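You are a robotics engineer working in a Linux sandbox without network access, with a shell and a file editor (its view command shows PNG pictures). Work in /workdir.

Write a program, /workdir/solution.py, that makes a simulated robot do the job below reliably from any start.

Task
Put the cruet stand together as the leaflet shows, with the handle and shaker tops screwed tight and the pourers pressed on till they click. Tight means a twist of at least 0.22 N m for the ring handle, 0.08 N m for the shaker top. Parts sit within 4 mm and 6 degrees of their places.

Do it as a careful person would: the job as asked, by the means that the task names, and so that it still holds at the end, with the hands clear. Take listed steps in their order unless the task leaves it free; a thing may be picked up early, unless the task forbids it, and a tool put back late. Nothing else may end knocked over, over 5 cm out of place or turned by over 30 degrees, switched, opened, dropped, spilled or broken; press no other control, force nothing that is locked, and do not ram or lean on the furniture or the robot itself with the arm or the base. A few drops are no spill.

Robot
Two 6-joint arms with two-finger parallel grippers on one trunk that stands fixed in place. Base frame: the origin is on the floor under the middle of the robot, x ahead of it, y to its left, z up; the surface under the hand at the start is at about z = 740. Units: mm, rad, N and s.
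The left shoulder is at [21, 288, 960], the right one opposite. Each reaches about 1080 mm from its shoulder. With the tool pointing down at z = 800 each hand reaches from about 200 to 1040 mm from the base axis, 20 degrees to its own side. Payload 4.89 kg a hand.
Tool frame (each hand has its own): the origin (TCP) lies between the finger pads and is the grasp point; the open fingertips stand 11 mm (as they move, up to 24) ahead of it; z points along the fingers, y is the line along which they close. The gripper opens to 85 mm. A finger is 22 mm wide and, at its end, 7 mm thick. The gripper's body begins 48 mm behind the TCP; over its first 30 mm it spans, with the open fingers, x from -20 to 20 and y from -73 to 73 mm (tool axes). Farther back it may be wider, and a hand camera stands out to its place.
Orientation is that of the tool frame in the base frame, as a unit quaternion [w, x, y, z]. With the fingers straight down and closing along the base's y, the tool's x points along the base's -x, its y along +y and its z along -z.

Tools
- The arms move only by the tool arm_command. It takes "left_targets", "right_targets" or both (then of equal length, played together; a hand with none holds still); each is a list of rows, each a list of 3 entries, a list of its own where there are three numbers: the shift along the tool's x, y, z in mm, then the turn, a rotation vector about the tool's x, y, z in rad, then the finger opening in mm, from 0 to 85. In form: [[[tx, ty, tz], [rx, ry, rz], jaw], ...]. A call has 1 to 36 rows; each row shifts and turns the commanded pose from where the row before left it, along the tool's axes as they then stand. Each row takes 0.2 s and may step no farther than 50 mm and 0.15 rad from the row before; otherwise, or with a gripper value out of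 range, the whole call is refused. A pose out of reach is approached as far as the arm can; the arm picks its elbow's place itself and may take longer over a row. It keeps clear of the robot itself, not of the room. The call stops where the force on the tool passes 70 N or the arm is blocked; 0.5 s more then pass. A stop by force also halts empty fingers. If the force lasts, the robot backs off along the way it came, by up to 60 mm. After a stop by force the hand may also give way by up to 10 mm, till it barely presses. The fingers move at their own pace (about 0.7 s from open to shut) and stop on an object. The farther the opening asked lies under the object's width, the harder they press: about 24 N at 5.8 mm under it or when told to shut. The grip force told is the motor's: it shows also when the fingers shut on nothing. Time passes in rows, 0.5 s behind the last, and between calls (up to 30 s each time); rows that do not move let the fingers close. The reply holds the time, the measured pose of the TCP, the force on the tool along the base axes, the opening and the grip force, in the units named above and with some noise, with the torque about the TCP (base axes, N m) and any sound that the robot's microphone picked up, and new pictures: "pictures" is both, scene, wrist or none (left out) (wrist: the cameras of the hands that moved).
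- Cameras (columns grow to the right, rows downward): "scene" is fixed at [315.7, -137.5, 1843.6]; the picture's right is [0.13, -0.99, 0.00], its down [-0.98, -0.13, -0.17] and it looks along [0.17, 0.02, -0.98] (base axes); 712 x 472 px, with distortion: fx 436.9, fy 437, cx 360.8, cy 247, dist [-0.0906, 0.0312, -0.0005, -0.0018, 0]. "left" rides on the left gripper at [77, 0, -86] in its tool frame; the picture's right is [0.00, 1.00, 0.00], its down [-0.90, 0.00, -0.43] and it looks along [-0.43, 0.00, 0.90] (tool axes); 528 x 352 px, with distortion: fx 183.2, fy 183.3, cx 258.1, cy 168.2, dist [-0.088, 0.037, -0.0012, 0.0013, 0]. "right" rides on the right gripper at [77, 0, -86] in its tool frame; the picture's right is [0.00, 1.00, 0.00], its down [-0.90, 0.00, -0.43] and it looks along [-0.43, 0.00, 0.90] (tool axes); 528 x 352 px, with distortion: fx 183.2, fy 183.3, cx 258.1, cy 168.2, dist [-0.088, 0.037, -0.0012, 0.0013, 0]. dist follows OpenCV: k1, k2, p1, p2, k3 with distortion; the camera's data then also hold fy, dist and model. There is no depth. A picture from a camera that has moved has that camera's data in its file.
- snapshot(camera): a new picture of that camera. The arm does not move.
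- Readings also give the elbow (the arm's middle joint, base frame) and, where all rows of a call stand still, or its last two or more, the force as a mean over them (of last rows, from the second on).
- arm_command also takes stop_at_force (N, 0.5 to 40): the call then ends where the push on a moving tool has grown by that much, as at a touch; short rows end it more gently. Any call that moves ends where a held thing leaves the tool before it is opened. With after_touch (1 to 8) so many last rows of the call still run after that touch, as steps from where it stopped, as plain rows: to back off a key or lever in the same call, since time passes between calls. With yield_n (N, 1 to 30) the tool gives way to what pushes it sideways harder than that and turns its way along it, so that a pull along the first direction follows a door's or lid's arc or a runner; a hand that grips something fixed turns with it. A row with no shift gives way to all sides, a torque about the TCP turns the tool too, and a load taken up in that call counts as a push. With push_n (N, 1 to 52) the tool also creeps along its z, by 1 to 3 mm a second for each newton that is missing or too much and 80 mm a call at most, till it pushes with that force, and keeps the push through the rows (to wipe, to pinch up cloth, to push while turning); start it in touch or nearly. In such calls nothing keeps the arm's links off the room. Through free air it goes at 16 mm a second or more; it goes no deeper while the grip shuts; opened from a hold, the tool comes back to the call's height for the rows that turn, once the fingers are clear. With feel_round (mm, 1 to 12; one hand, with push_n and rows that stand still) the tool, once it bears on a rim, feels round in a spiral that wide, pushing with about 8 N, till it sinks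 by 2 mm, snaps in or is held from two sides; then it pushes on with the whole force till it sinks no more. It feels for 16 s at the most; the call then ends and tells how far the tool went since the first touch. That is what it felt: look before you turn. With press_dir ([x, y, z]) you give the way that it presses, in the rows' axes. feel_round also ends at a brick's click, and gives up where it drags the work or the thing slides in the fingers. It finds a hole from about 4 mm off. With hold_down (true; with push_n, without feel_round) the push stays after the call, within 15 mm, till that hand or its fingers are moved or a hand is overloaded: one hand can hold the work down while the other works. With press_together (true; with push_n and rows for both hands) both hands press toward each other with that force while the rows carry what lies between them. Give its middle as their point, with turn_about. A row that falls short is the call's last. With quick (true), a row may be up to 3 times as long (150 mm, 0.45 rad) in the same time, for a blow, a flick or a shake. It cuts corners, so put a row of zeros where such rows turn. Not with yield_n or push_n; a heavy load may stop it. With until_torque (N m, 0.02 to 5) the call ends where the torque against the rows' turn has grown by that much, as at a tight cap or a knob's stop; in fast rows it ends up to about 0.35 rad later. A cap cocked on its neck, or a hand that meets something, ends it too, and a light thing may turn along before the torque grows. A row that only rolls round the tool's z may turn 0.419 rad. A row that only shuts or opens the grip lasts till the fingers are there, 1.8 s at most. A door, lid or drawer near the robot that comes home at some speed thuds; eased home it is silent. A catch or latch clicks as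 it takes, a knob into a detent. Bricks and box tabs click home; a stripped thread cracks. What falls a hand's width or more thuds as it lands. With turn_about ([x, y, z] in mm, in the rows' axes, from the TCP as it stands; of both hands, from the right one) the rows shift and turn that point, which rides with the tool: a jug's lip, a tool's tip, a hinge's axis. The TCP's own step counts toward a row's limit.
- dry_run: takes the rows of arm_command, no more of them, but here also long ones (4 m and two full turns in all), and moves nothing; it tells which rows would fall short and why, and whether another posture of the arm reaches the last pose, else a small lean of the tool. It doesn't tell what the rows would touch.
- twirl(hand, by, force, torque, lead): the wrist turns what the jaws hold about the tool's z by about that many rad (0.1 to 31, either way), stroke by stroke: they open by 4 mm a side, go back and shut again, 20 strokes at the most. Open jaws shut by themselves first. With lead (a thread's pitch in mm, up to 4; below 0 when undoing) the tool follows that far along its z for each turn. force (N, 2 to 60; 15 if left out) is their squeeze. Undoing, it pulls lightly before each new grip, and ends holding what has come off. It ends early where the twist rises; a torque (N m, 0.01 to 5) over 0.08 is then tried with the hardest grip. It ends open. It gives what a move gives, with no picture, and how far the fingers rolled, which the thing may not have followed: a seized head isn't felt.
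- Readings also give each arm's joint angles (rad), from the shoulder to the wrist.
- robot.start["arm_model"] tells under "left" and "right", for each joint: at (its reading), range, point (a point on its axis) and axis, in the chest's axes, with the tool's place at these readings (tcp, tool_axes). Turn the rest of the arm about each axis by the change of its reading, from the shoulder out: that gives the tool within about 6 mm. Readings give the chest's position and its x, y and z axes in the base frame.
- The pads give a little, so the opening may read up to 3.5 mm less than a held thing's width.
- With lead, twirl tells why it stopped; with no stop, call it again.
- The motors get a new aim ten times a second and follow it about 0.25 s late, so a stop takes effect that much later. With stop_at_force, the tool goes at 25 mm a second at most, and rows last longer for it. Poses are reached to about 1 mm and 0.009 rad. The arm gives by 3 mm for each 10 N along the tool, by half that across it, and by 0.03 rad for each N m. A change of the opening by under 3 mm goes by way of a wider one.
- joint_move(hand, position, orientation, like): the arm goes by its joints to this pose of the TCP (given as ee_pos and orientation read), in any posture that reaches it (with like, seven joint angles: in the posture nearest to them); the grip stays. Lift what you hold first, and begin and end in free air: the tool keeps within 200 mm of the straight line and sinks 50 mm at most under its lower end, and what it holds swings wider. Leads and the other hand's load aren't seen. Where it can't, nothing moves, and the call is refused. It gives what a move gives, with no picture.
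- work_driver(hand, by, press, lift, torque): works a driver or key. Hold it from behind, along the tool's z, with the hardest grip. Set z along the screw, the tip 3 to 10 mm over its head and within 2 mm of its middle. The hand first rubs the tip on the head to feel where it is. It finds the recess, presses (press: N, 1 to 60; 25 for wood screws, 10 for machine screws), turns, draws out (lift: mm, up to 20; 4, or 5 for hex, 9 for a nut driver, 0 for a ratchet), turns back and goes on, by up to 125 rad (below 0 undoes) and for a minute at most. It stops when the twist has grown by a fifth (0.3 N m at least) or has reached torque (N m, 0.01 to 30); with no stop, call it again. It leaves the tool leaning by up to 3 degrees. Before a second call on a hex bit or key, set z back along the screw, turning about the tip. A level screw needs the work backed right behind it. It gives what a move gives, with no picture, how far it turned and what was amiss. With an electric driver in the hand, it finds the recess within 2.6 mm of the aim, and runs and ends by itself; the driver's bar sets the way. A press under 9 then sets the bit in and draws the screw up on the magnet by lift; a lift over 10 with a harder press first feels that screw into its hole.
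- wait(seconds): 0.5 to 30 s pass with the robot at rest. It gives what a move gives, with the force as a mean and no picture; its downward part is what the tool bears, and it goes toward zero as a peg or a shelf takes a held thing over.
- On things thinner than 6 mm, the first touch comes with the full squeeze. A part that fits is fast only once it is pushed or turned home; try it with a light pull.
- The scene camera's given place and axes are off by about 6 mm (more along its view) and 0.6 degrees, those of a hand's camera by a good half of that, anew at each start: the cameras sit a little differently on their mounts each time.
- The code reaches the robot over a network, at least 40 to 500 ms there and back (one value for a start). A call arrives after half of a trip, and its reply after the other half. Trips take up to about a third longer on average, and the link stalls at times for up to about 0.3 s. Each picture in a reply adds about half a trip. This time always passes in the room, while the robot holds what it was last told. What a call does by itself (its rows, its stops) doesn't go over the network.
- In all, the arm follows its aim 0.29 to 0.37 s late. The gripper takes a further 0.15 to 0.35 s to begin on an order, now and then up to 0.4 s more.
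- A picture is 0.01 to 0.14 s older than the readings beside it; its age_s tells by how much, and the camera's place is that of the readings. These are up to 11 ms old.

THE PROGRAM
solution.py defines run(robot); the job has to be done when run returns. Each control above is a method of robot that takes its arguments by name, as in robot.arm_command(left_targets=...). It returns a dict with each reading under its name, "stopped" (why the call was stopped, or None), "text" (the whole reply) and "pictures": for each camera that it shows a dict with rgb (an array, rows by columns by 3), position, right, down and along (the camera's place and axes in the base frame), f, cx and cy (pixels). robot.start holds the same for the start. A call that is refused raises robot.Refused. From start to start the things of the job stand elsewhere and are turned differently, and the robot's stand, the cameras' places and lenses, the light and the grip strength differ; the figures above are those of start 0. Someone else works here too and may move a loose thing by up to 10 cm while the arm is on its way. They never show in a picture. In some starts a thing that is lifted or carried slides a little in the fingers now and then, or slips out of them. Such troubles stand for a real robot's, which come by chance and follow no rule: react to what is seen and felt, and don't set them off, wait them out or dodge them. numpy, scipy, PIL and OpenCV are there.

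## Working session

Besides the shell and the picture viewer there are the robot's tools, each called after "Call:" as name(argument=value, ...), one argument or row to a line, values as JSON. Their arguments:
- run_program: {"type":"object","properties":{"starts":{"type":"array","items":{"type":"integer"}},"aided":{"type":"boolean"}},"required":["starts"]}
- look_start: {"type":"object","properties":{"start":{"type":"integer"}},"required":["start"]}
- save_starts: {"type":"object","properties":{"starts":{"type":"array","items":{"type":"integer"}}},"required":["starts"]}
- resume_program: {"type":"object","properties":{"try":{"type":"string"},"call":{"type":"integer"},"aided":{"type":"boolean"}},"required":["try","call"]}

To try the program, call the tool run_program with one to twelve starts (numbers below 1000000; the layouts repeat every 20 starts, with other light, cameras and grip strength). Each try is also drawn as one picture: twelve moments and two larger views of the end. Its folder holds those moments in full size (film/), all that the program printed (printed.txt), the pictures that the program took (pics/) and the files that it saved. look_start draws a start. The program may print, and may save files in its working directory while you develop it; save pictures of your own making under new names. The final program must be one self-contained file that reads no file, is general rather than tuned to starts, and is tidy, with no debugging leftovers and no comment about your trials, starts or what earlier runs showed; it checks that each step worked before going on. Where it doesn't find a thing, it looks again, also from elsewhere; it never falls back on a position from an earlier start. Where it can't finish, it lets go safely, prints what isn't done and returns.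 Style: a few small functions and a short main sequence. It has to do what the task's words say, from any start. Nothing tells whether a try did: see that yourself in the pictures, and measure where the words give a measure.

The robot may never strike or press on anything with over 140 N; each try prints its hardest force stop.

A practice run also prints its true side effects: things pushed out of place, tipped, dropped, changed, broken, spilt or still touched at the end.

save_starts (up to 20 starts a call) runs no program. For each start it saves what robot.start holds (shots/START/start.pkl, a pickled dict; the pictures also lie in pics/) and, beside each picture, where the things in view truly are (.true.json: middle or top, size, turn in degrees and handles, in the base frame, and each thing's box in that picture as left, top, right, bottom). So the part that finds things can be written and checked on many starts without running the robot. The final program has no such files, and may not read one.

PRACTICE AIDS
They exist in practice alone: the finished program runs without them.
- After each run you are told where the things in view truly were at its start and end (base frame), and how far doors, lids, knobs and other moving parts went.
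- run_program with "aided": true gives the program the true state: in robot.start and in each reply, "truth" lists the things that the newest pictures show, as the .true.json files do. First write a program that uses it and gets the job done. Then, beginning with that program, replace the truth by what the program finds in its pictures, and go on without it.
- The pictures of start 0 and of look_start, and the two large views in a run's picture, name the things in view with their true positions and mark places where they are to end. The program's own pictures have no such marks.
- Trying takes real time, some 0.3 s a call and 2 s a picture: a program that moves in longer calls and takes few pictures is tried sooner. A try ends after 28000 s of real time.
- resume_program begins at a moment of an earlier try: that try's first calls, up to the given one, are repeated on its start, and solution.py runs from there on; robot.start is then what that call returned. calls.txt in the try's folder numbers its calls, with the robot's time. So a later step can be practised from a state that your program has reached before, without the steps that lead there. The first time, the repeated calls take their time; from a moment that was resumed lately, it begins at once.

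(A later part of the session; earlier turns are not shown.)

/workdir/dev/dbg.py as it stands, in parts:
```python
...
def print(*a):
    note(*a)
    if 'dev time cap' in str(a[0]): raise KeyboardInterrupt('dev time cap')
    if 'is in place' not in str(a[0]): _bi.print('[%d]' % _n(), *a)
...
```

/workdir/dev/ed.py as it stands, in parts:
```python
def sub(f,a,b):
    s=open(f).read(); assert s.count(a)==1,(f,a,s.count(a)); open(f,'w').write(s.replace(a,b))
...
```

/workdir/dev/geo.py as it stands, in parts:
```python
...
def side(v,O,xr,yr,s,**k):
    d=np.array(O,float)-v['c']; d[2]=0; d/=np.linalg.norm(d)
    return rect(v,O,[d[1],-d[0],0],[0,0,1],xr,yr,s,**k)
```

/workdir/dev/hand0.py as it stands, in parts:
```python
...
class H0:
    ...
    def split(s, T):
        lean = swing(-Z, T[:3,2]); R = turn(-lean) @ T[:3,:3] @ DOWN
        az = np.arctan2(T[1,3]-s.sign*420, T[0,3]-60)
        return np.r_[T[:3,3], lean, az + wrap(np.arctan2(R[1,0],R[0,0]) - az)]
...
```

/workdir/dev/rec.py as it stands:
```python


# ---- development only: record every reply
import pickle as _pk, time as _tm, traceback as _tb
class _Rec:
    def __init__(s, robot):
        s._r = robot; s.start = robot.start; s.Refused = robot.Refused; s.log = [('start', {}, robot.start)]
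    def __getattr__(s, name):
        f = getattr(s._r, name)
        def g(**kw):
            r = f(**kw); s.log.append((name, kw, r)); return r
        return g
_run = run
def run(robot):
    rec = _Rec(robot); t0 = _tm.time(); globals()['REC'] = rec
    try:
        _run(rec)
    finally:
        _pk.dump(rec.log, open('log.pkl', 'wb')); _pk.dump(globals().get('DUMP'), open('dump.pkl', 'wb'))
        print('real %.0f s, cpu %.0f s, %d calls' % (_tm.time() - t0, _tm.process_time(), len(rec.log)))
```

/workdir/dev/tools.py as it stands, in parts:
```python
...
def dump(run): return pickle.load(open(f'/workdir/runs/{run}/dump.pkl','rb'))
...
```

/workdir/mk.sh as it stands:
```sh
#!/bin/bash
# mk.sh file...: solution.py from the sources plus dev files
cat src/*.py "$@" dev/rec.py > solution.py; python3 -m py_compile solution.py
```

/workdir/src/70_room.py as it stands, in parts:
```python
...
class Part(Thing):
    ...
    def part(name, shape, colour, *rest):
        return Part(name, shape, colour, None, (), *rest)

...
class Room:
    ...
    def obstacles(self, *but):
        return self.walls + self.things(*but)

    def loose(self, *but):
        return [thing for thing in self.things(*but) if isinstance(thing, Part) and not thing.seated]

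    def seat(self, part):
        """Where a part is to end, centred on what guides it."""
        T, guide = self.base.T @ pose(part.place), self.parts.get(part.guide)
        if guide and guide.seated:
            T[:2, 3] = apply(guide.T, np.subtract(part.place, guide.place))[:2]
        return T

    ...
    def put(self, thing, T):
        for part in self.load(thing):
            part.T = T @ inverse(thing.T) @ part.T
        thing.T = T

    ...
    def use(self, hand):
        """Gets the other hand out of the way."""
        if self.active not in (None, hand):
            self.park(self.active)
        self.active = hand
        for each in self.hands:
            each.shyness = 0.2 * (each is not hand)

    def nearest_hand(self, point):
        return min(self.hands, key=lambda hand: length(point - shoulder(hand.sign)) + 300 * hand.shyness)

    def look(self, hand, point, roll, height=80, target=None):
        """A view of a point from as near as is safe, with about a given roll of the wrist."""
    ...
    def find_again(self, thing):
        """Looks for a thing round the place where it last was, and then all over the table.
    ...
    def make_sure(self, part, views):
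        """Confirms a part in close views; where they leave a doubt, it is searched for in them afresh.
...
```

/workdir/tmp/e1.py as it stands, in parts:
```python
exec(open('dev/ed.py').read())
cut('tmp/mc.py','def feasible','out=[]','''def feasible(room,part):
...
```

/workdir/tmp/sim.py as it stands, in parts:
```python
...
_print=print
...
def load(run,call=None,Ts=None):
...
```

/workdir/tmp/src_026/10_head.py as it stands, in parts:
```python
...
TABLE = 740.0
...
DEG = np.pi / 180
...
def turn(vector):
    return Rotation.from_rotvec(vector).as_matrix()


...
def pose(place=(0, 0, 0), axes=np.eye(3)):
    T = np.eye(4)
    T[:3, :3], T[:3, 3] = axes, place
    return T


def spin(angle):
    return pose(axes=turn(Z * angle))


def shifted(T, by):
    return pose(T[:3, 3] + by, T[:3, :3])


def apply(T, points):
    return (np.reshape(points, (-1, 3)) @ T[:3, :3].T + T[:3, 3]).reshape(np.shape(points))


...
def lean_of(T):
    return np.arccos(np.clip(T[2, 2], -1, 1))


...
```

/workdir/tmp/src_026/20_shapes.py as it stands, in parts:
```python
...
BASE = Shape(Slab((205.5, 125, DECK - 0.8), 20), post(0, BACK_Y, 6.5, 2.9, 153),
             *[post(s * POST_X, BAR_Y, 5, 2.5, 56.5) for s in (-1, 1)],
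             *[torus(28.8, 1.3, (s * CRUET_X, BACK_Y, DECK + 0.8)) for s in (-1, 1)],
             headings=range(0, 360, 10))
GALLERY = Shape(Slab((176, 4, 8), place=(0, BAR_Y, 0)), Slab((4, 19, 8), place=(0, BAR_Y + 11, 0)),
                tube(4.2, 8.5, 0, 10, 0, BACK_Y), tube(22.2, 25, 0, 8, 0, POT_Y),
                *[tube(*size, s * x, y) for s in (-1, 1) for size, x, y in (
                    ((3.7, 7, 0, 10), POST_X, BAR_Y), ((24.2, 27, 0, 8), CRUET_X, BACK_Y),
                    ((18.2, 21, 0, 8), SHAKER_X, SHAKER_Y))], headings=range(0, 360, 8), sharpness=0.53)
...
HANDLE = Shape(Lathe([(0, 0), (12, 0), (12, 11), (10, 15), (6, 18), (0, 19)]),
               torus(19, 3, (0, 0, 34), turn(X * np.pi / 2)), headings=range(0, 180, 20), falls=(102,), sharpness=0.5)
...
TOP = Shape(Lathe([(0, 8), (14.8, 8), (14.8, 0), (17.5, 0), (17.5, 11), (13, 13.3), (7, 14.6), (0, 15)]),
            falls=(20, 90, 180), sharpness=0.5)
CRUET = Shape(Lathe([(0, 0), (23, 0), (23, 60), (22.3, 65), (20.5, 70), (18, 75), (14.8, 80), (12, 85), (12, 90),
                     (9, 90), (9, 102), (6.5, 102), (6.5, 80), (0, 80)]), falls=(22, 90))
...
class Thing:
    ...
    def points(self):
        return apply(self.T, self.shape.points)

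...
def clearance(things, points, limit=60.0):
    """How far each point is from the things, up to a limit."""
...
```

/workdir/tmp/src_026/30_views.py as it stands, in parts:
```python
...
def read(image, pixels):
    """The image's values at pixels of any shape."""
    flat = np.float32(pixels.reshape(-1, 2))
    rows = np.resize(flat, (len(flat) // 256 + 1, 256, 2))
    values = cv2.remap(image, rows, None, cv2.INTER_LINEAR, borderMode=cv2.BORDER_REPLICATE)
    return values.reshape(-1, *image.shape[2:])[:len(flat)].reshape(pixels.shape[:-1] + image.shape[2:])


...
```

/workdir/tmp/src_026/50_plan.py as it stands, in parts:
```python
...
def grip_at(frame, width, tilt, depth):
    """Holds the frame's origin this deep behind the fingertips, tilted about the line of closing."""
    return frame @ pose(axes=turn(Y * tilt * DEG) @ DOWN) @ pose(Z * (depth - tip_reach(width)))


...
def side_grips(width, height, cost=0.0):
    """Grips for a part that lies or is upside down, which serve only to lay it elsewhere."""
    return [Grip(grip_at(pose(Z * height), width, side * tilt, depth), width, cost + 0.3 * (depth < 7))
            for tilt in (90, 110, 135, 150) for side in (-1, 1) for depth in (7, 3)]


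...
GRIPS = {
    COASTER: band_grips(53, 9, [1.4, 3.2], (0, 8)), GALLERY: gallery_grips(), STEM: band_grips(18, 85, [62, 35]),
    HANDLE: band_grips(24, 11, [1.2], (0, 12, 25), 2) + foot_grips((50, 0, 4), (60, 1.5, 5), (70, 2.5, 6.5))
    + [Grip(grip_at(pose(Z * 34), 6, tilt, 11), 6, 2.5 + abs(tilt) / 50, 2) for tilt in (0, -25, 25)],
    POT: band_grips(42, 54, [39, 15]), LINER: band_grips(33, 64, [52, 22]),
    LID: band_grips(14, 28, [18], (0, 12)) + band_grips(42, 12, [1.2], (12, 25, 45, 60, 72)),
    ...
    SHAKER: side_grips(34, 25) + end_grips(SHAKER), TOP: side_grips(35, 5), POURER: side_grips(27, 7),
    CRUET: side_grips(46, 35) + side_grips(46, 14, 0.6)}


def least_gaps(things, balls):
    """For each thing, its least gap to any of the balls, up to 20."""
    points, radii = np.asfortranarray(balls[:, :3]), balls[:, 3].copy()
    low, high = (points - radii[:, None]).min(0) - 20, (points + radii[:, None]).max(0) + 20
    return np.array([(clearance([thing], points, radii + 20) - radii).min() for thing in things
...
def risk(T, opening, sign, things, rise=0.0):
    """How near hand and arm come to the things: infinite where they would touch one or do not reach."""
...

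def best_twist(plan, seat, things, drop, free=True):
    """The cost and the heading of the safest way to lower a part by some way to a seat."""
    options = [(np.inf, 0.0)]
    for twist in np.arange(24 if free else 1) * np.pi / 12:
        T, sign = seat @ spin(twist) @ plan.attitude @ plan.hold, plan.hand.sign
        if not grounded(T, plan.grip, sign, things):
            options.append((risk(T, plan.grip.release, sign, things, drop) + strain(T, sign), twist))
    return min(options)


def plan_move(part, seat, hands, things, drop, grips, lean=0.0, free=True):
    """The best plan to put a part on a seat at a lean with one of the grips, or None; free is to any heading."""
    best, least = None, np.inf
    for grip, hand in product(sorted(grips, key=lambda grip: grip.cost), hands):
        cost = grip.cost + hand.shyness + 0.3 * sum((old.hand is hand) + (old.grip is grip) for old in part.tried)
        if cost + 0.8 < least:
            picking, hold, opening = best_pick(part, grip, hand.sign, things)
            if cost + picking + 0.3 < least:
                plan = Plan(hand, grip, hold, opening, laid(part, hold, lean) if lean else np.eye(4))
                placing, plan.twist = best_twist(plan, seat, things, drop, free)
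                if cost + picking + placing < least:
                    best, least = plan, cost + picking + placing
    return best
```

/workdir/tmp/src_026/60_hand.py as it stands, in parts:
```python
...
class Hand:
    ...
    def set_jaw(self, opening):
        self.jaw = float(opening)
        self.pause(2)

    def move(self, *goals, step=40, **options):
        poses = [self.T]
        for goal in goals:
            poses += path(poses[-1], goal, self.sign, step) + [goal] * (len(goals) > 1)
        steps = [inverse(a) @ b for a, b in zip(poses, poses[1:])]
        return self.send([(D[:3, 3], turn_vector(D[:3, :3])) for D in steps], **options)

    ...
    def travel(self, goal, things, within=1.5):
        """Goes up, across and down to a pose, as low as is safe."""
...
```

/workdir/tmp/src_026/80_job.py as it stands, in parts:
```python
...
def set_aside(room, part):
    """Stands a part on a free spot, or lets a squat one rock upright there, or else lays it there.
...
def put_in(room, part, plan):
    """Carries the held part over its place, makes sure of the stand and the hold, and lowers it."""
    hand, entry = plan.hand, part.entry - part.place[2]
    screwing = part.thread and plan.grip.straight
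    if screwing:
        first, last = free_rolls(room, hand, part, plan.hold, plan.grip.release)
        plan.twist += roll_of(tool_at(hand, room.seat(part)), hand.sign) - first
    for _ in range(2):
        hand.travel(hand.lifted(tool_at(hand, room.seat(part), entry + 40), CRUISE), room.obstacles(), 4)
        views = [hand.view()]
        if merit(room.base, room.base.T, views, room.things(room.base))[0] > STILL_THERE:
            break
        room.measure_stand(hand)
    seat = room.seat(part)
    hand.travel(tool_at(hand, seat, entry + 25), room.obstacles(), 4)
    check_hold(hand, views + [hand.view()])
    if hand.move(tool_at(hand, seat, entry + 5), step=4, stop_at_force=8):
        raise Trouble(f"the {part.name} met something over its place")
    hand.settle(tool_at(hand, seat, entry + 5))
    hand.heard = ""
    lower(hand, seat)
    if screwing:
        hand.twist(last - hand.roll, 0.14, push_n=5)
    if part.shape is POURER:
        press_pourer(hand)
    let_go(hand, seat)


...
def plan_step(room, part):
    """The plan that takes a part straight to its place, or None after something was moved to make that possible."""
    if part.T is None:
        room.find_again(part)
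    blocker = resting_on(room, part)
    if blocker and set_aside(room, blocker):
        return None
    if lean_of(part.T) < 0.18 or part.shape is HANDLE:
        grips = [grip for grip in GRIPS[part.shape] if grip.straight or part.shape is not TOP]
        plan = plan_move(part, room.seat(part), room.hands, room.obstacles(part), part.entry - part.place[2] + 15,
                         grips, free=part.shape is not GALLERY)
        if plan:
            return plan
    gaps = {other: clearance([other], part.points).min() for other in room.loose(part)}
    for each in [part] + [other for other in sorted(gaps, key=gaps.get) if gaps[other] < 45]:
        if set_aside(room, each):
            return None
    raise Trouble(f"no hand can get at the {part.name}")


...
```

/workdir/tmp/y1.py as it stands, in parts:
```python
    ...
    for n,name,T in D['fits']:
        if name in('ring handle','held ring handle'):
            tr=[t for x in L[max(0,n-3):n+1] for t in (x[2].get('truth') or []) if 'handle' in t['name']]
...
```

```bash
cd /workdir; python3 - <<'E'
exec(open('dev/ed.py').read())
f='src/50_plan.py'
sub(f,'''def best_twist(plan, seat, things, drop, free=True):
    """The cost and the heading of the safest way to lower a part by some way to a seat."""
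    options = [(np.inf, 0.0)]
    for twist in np.arange(24 if free else 1) * np.pi / 12:
''','''def best_twist(plan, seat, things, drop, twists=ANY_HEADING):
    """The cost and the heading of the safest way to lower a part by some way to a seat."""
    options = [(np.inf, 0.0)]
    for twist in twists:
''')
sub(f,'''def plan_move(part, seat, hands, things, drop, grips, lean=0.0, free=True):
    """The best plan to put a part on a seat at a lean with one of the grips, or None; free is to any heading."""
''','''def plan_move(part, seat, hands, things, drop, grips, lean=0.0, twists=ANY_HEADING):
    """The best plan to put a part on a seat at a lean, with one of the grips and at one of the headings, or None."""
''')
sub(f,'best_twist(plan, seat, things, drop, free)','best_twist(plan, seat, things, drop, twists)')
sub(f,'''    CRUET: side_grips(46, 35) + side_grips(46, 14, 0.6)}
''','''    CRUET: side_grips(46, 35) + side_grips(46, 14, 0.6)}

# The headings at which parts are lowered onto the stand. The handle is tight four turns and 23 degrees after it
# meets its thread, and its ring is then to be in line with the base.
ANY_HEADING = np.arange(24) * np.pi / 12
HEADINGS = {GALLERY: [0.0], HANDLE: [23 * DEG, 203 * DEG]}
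''')
f='src/80_job.py'
sub(f,'''                         grips, free=part.shape is not GALLERY)''','''                         grips, twists=HEADINGS.get(part.shape, ANY_HEADING))''')
sub(f,'''    screwing = part.thread and plan.grip.straight
    if screwing:
        first''','''    if part.shape is TOP:
        first''')
sub(f,'''    if screwing:
        hand.twist(last''','''    if part.shape is TOP:
        hand.twist(last''')
E
cat tmp/mc.py | cut -c1-200; cat tmp/par.sh; ls runs | grep -c .; ls runs | grep "^02[346]"
```

```text
__name__='x'
exec(open('tmp/sim.py').read())
rng=np.random.default_rng(int(sys.argv[2]))
def feasible(room,part):
    leans=[0.0]+([ROCKING]*(part.shape in (LID,TOP,POURER))+[lean_of(part.T) if 1.2<lean_of(part.T)<2.5 else np.pi/2] if part.shape in SIDE_GRIPS else [])
    for lean,spot in product(leans,list(islice(room.free_spots(part),2))):
        grips=GRIPS[part.shape]+(SIDE_GRIPS[part.shape] if lean else [])
        plan=plan_move(part,spot,room.hands,room.obstacles(part),40,grips,lean)
        if plan: return 'lay' if lean>ROCKING else 'stand'
    return 'NONE'
out=[]
for rep in range(100):
  for run in sys.argv[1].split(','):
    S=dump(run)['states']; ks=[k for k in S if S[k]['at'] not in('gallery','left coaster','right coaster')]
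    k=ks[rng.integers(len(ks))]; rob,room=load(run,k); part=room.parts[S[k]['at']]
    if part.seated or part.T is None: continue
    a=part.middle; b=room.seat(part)[:3,3]; f=rng.random()**3; c=a+(b-a)*f
    lean={HANDLE:102,LID:134,POURER:112,TOP:180}.get(part.shape,90)
    h=rng.random()*2*np.pi; R=turn(Z*h)@turn(X*lean*DEG); way=turn(Z*h)@X
    others=[t for t in room.obstacles(part) if t.colour!='wood']
    def at(c,z): return pose([*(c-R@part.shape.middle)[:2],z-(part.shape.points@R[2]).min()],R)
    gap=lambda T: clearance(others,apply(T,part.shape.points)).min()
    z=TABLE+MAT*(clearance(room.boards,np.array([[c[0],c[1],744.]]))[0]<0)
    if gap(at(c,z+.3))<0: continue
    for s in range(int(rng.exponential(100 if lean==90 else 15))):
        if gap(at(c+way,z+.3))<0: break
        c=c+way
        if z>TABLE and clearance(room.boards,apply(at(c,TABLE+.3),part.shape.points)).min()>0: z=TABLE
    if (c[:2]<room.area[0]).any(): _print(run,k,part.name,'OFF TABLE',flush=True); continue
    part.T=at(c,z); near=min(others,key=lambda t:(t.distance(part.points).min() if t.shape is not BOARD or z==TABLE else 99))
    r=feasible(room,part); _print(run,k,part.name,c[:2].round(),r,near.name,near.distance(part.points).min().round(),flush=True)
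    out.append((run,k,part.name,part.T,r)); pickle.dump(out,open(f'tmp/mc{sys.argv[2]}.pkl','wb'))
#!/bin/bash
# par.sh script a b : two runs side by side
export OMP_NUM_THREADS=1 OPENBLAS_NUM_THREADS=1
python3 $1 $2 ${@:4} > tmp/oa.txt 2>&1 & python3 $1 $3 ${@:4} > tmp/ob.txt 2>&1; wait; cat tmp/oa.txt tmp/ob.txt
82
023_start1
023_start10
023_start11
023_start13
023_start14
023_start16
023_start17
023_start19
023_start3
023_start6
023_start8
023_start9
024_start100
024_start101
024_start102
024_start103
024_start104
024_start109
024_start110
024_start113
024_start114
024_start115
024_start117
024_start118
026_start302
026_start303
026_start305
026_start306
026_start307
026_start308
026_start311
026_start312
026_start313
026_start314
026_start316
026_start319
```

```bash
cd /workdir; cat > tmp/h1.py <<'E'
__name__='x'
exec(open('tmp/sim.py').read())
rng=np.random.default_rng(1)
def tryplan(room,part,tw):
    p=plan_move(part,room.seat(part),room.hands,room.obstacles(part),25,GRIPS[HANDLE],twists=tw)
    return '-' if p is None else '%s%.0f'%(p.hand.side[0],np.degrees(np.arccos(np.clip(-p.hold[2,2],-1,1))))
def both(room,part): return tryplan(room,part,ANY_HEADING)+'/'+tryplan(room,part,HEADINGS[HANDLE])
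for run in sys.argv[1].split(','):
    S=dump(run)['states']; ks=[k for k in S if S[k]['at']=='ring handle']
    if not ks: continue
    rob,room=load(run,ks[0]); part=room.parts['ring handle']; out=[both(room,part),'| moved']
    B=room.base.T.copy(); P=part.T.copy()
    for _ in range(3):
        for _ in range(50):
            T=shifted(B,turn(Z*rng.random()*6.3)@X*100)@spin(rng.normal()*.3)
            if clearance([room.leaflet,*room.walls[2:]],apply(T,BASE.points)).min()>10: break
        room.put(room.base,T); out.append(both(room,part))
    room.put(room.base,B); out.append('| lying')
    for _ in range(3):
        for _ in range(50):
            R=turn(Z*rng.random()*6.3)@turn(X*102*DEG); c=P[:3,3]+rng.normal(size=3)*40
            part.T=pose([*c[:2],TABLE-(HANDLE.points@R[2]).min()],R)
            if clearance([t for t in room.obstacles(part) if t.colour!='wood'],part.points).min()>15: break
        out.append(both(room,part))
    _print(run,*out,flush=True)
E
A=$(ls runs | grep "^02[346]" | awk 'NR%2==0' | tr '\n' ',' | sed 's/,$//'); B=$(ls runs | grep "^02[346]" | awk 'NR%2==1' | tr '\n' ',' | sed 's/,$//'); time tmp/par.sh tmp/h1.py $A $B
```

```text
023_start10 l0/l0 | moved l0/l0 -/- l0/l0 | lying -/- -/- -/-
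023_start13 l0/l0 | moved -/- -/- -/- | lying l70/- l50/l50 l50/l50
023_start16 l0/l0 | moved l0/l0 l0/l0 -/- | lying l60/l60 l50/l50 l50/l50
023_start19 l12/l12 | moved l12/l12 l12/l12 l12/l12 | lying -/- l50/l60 l50/l60
023_start6 l0/l0 | moved l0/l0 l0/r0 l0/l0 | lying l50/l50 l50/l50 l60/l60
023_start9 l0/l0 | moved l0/l0 r0/l0 r0/r0 | lying l50/l60 l70/r50 l60/l60
024_start101 l0/l0 | moved l0/l0 l0/l0 -/- | lying l70/- r60/r60 l50/l50
024_start103 l0/l0 | moved l0/l0 l0/l0 l0/l0 | lying l70/l70 l70/l70 l70/l70
024_start109 l0/l0 | moved l0/l0 l0/l0 l0/l0 | lying l70/r70 l50/l50 l70/-
024_start113 l0/l0 | moved -/- l0/l0 l0/l0 | lying l50/l50 l70/- l70/l50
024_start115 l0/l0 | moved l0/l0 l0/l0 l0/l0 | lying l50/l70 l70/- r70/-
024_start118 l70/l70 | moved l70/l70 l70/l70 l70/l70 | lying l50/l50 l50/l50 l70/r60
026_start303 l0/l0 | moved l0/l0 l0/l0 l0/l0 | lying -/- l70/l70 l70/l70
026_start306 l0/l0 | moved l0/l0 l0/l0 l0/l0 | lying r50/l60 -/- l50/l60
026_start308 r0/r0 | moved r12/r0 r0/r0 r12/r0 | lying -/- l70/l70 r70/-
026_start312 l0/l0 | moved l0/l0 l0/l0 r0/r0 | lying l70/l70 l50/l50 l60/r60
026_start314 l0/l0 | moved l0/l0 l0/l0 l25/l25 | lying -/- l70/l70 -/-
026_start319 l12/l12 | moved l12/l12 l12/l12 l12/l12 | lying -/- -/- -/-
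023_start1 l0/l0 | moved l0/l0 l25/l25 l12/l12 | lying l70/- -/- l70/l60
023_start11 l0/l0 | moved l0/l0 l0/l0 l0/l0 | lying r70/r70 l70/l70 l50/l50
023_start14 l0/l0 | moved l0/l0 l0/l0 l0/l0 | lying l70/l70 -/- l70/l70
023_start17 l0/l0 | moved l0/l0 l0/l0 l0/l0 | lying r70/r70 -/- r60/l50
023_start3 l0/l0 | moved l0/l0 l0/l0 l0/l0 | lying l70/- -/- -/-
023_start8 r0/r0 | moved r0/r0 r0/r0 r12/r0 | lying r70/r70 r70/- r70/r70
024_start100 r0/r0 | moved r0/r0 r0/r0 r0/r0 | lying l60/l60 l70/- l50/l50
024_start102 l0/l0 | moved l0/l0 l0/l0 l0/l0 | lying l50/l50 -/- -/-
024_start104 r0/r0 | moved l0/l0 l0/l0 r0/r0 | lying r60/r60 l70/r70 l50/l60
024_start110 l0/l0 | moved l12/l0 l0/l0 l0/l0 | lying l70/l70 -/- l70/l70
024_start114 l0/l0 | moved l0/l0 l0/l0 l0/l0 | lying -/- -/- l70/l70
024_start117 l0/l0 | moved l0/l0 l0/l0 l0/l0 | lying r70/r70 r70/r70 l50/l60
026_start302 l0/l0 | moved l0/l0 l0/l0 l0/l0 | lying r60/l70 l70/l70 l50/r50
026_start305 l0/l0 | moved l0/l0 l0/l0 l0/l0 | lying -/- -/- -/-
026_start307 l0/l0 | moved l0/l0 l0/l0 l0/l0 | lying r70/- l50/l50 -/-
026_start311 l0/l0 | moved l0/l0 l0/l0 l0/l0 | lying r70/r70 -/- l50/l50
026_start313 l0/l0 | moved l0/l0 l0/l0 l0/l0 | lying l70/- l60/- r60/l50
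026_start316 l0/l0 | moved l0/l0 l0/l0 l0/l0 | lying l50/l50 l60/l60 r60/r60
real	1m54.667s
user	3m34.491s
sys	0m4.463s
```

```bash
cd /workdir; cat > tmp/h2.py <<'E'
__name__='x'
exec(open('tmp/sim.py').read())
rng=np.random.default_rng(1)
for run in sys.argv[1].split(','):
    S=dump(run)['states']; ks=[k for k in S if S[k]['at']=='ring handle']
    rob,room=load(run,ks[0]); part=room.parts['ring handle']; out=[]
    B=room.base.T.copy(); P=part.T.copy()
    for _ in range(8):
        for _ in range(200):
            T=shifted(B,turn(Z*rng.random()*6.3)@X*100*rng.random()**.3)@spin(rng.normal()*.1)
            if clearance([room.leaflet,*room.walls[2:],*room.loose(),*room.boards],apply(T,BASE.points)).min()>5: break
        else: continue
        room.put(room.base,T)
        p=plan_move(part,room.seat(part),room.hands,room.obstacles(part),25,GRIPS[HANDLE],twists=HEADINGS[HANDLE])
        out.append('ok' if p else 'NO %s d%.0f'%(T[:2,3].round(),clearance([room.leaflet],apply(T,BASE.points),300.).min()))
    _print(run,B[:2,3].round(),P[:2,3].round(),*out,flush=True)
E
tmp/par.sh tmp/h2.py 023_start13,023_start10,023_start16 024_start101,024_start113,026_start305; grep -n "HANDLE\|handle" runs/024_start118/debug.txt | head -20 | cut -c1-200; cat dev/flip.py | head -40; ls dev
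```

```text
023_start13 [732. 121.] [579.  67.] ok ok ok ok ok ok ok ok
023_start10 [736. 150.] [851. 170.] ok ok ok ok ok ok ok ok
023_start16 [617. 146.] [479. 252.] ok NO [530. 190.] d234 ok ok ok ok ok ok
024_start101 [603.  96.] [504. 190.] ok ok ok ok ok ok ok ok
024_start113 [732. 121.] [578.  67.] ok ok ok ok ok NO [642.  97.] d119 ok ok
026_start305 [572. 107.] [677. 356.] ok ok ok ok ok ok ok ok
1:[41 78s]   find True [('base', ([754.0, 150.0, 816.0], 0)), ('board', ([752.0, 451.0, 744.0], 0)), ('board', ([766.0, -100.0, 744.0], 0)), ('left coaster', ([601.0, 86.0, 744.0], 0)), ('right coaste
42:[152 409s] -- ring handle 
43:[152 409s] pick ring handle [589.6, 287.1, 748.5] lean 103 left tilt 70 w24/40
44:[160 440s]   confirm ring handle True [589.7, 287.2, 749.3] lean 104.7 merit [[1.23, 101.0], [0.93, 111.0], [1.04, 114.0], [0.93, 111.0]] err [0.7, 1.2, 1.3] tilt 102
51:[194 534s]   stand ring handle off [-0.5, 0.1, -0.0]  err [-0.0, 0.2, -4.0] tilt 0
52:[194 534s] -- ring handle seated
55:[245 677s]   stand ring handle off [-0.6, 0.6, -0.0]  err [1.0, 1.1, -0.0] tilt 0
56:[245 677s] The ring handle is in place.


# ---- development only: put squat parts on their heads, then stand them up again
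def assemble(room):
    names = [n for n in ("green pourer", "salt top", "lid", "pepper top", "ring handle")]
    for name in names:
        part = room.parts[name]; _snap(room, part)
        try:
            if lean_of(part.T) < 0.2 and name not in ("green pourer",):
                done = False
                for k in range(3):
                    for spot in islice(room.free_spots(part), 4):
                        grips = [g for g in GRIPS[part.shape] if g.T[2, 2] > -0.75]
                        plan = plan_move(part, spot, room.hands, room.obstacles(part), 40, grips, 1.85)
                        if plan: break
                    if not plan: print('no flip plan', name); break
                    if pick_up(room, part, plan):
                        set_down(room, plan.hand, spot); done = True; break
                if done: room.find_again(part)
            for k in range(7):
                _snap(room, part)
                if lean_of(part.T) < 0.18:
                    if room.make_sure(part, [room.look(room.nearest_hand(part.middle), part.middle, r) for r in (-1, 1)]) and lean_of(part.T) < 0.18:
                        print('UPRIGHT', name); break
                    continue
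                try:
                    if not set_aside(room, part): print('NONE', name); break
                except Trouble as t:
                    print('trouble', t); free_hand(room); room.find_again(part)
        except Trouble as t:
            print('trouble2', t); free_hand(room)
cal0.py
dbg.py
ed.py
ex1.py
ex10.py
ex11.py
ex12.py
ex2.py
ex3.py
ex4.py
ex5.py
ex6.py
ex7.py
ex8.py
ex9.py
exlib.py
final.py
flip.py
geo.py
hand0.py
rec.py
res.py
sheet.py
tools.py
```

```bash
cd /workdir; grep -h "handle" runs/025_*/debug.txt | grep -v "find True \[('base" | cut -c1-190
```

```text
[247 671s] -- ring handle 
[247 671s] no flip plan ring handle
[247 671s] -- ring handle 
[251 686s]   confirm ring handle True [779.9, -22.2, 768.0] lean 0.0 merit [[0.88, 104.0], [1.07, 85.0]] err [-0.1, 0.8, -0.0] tilt 0
[251 686s] UPRIGHT ring handle
[41 89s]   find False [('base', ([572.0, 107.0, 816.0], 0)), ('board', ([666.0, 350.0, 744.0], 0)), ('board', ([675.0, -114.0, 744.0], 0)), ('left coaster', ([601.0, 323.0, 754.0], 0)), ('ri
[67 198s]   find True [('ring handle', ([677.0, 356.0, 777.0], 0))]
[263 820s] -- ring handle 
[263 820s] no flip plan ring handle
[263 820s] -- ring handle 
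[268 838s]   confirm ring handle True [677.0, 356.2, 777.0] lean 0.0 merit [[0.68, 80.0], [0.67, 102.0]] err [0.0, 0.2, -0.0] tilt 0
[268 838s]   find True [('ring handle', ([677.0, 356.0, 777.0], 0))]
[268 838s] UPRIGHT ring handle
[255 763s] -- ring handle 
[255 763s] no flip plan ring handle
[255 763s] -- ring handle 
[260 781s]   confirm ring handle True [423.4, 247.9, 768.0] lean 0.0 merit [[0.87, 85.0], [0.79, 100.0]] err [0.4, 0.9, -0.0] tilt 0
[260 781s] UPRIGHT ring handle
[358 1108s] -- ring handle 
[358 1108s] no flip plan ring handle
[358 1108s] -- ring handle 
[362 1122s]   confirm ring handle True [757.3, 320.4, 768.0] lean 0.0 merit [[0.82, 80.0], [0.94, 101.0]] err [0.3, 0.4, -0.0] tilt 0
[362 1122s] UPRIGHT ring handle
```

```bash
cd /workdir; cat > dev/handle.py <<'E'


# ---- development only: stop after the handle; in most starts push it over first
def to_do(room): return [p for p in list(room.parts.values())[:5] if not p.done]
_plan_step, _seen = plan_step, []
def plan_step(room, part):
    mode = int(abs(REC.start['left_ee_pos'][0]) * 10) % 3
    if part.shape is HANDLE and not _seen and lean_of(part.T) < 0.2 and mode:
        _seen.append(1); hand = room.nearest_hand(part.middle); room.use(hand); opts = []
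        if not room.make_sure(part, [room.look(hand, part.middle, r) for r in (-1, 1)]): room.find_again(part)
        for s in (-1, 1):
            for k in (0, np.pi):
                way = s * part.T[:3, 1]; T = part.T @ spin(k) @ grip_at(pose(Z * 48), 0, 0, 0)
                a, b = shifted(T, -way * 22), shifted(T, way * 25)
                c = risk(a, 0, hand.sign, room.obstacles(), 40) + risk(b, 0, hand.sign, room.obstacles(part), 40)
                opts.append((c - clearance(room.loose(part) + [room.base, room.leaflet], (part.middle + way * 45)[None])[0] / 30, a, b))
        c, a, b = min(opts, key=lambda o: o[0])
        if c < np.inf:
            hand.travel(shifted(a, Z * 50), room.obstacles(), 3); hand.set_jaw(0); hand.move(a, step=8); hand.move(b, step=4, stop_at_force=10)
            hand.move(shifted(hand.T, Z * 60), step=12); hand.set_jaw(60); print('PUSHED mode', mode); room.find_again(part)
    if part.shape is HANDLE and len(_seen) == 1 and mode == 2 and lean_of(part.T) > 1:
        if set_aside(room, part):
            if lean_of(part.T) < 1: _seen.append(1)
            return None
    return _plan_step(room, part)
E
./mk.sh dev/dbg.py dev/handle.py
```

```text
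(no output)
```

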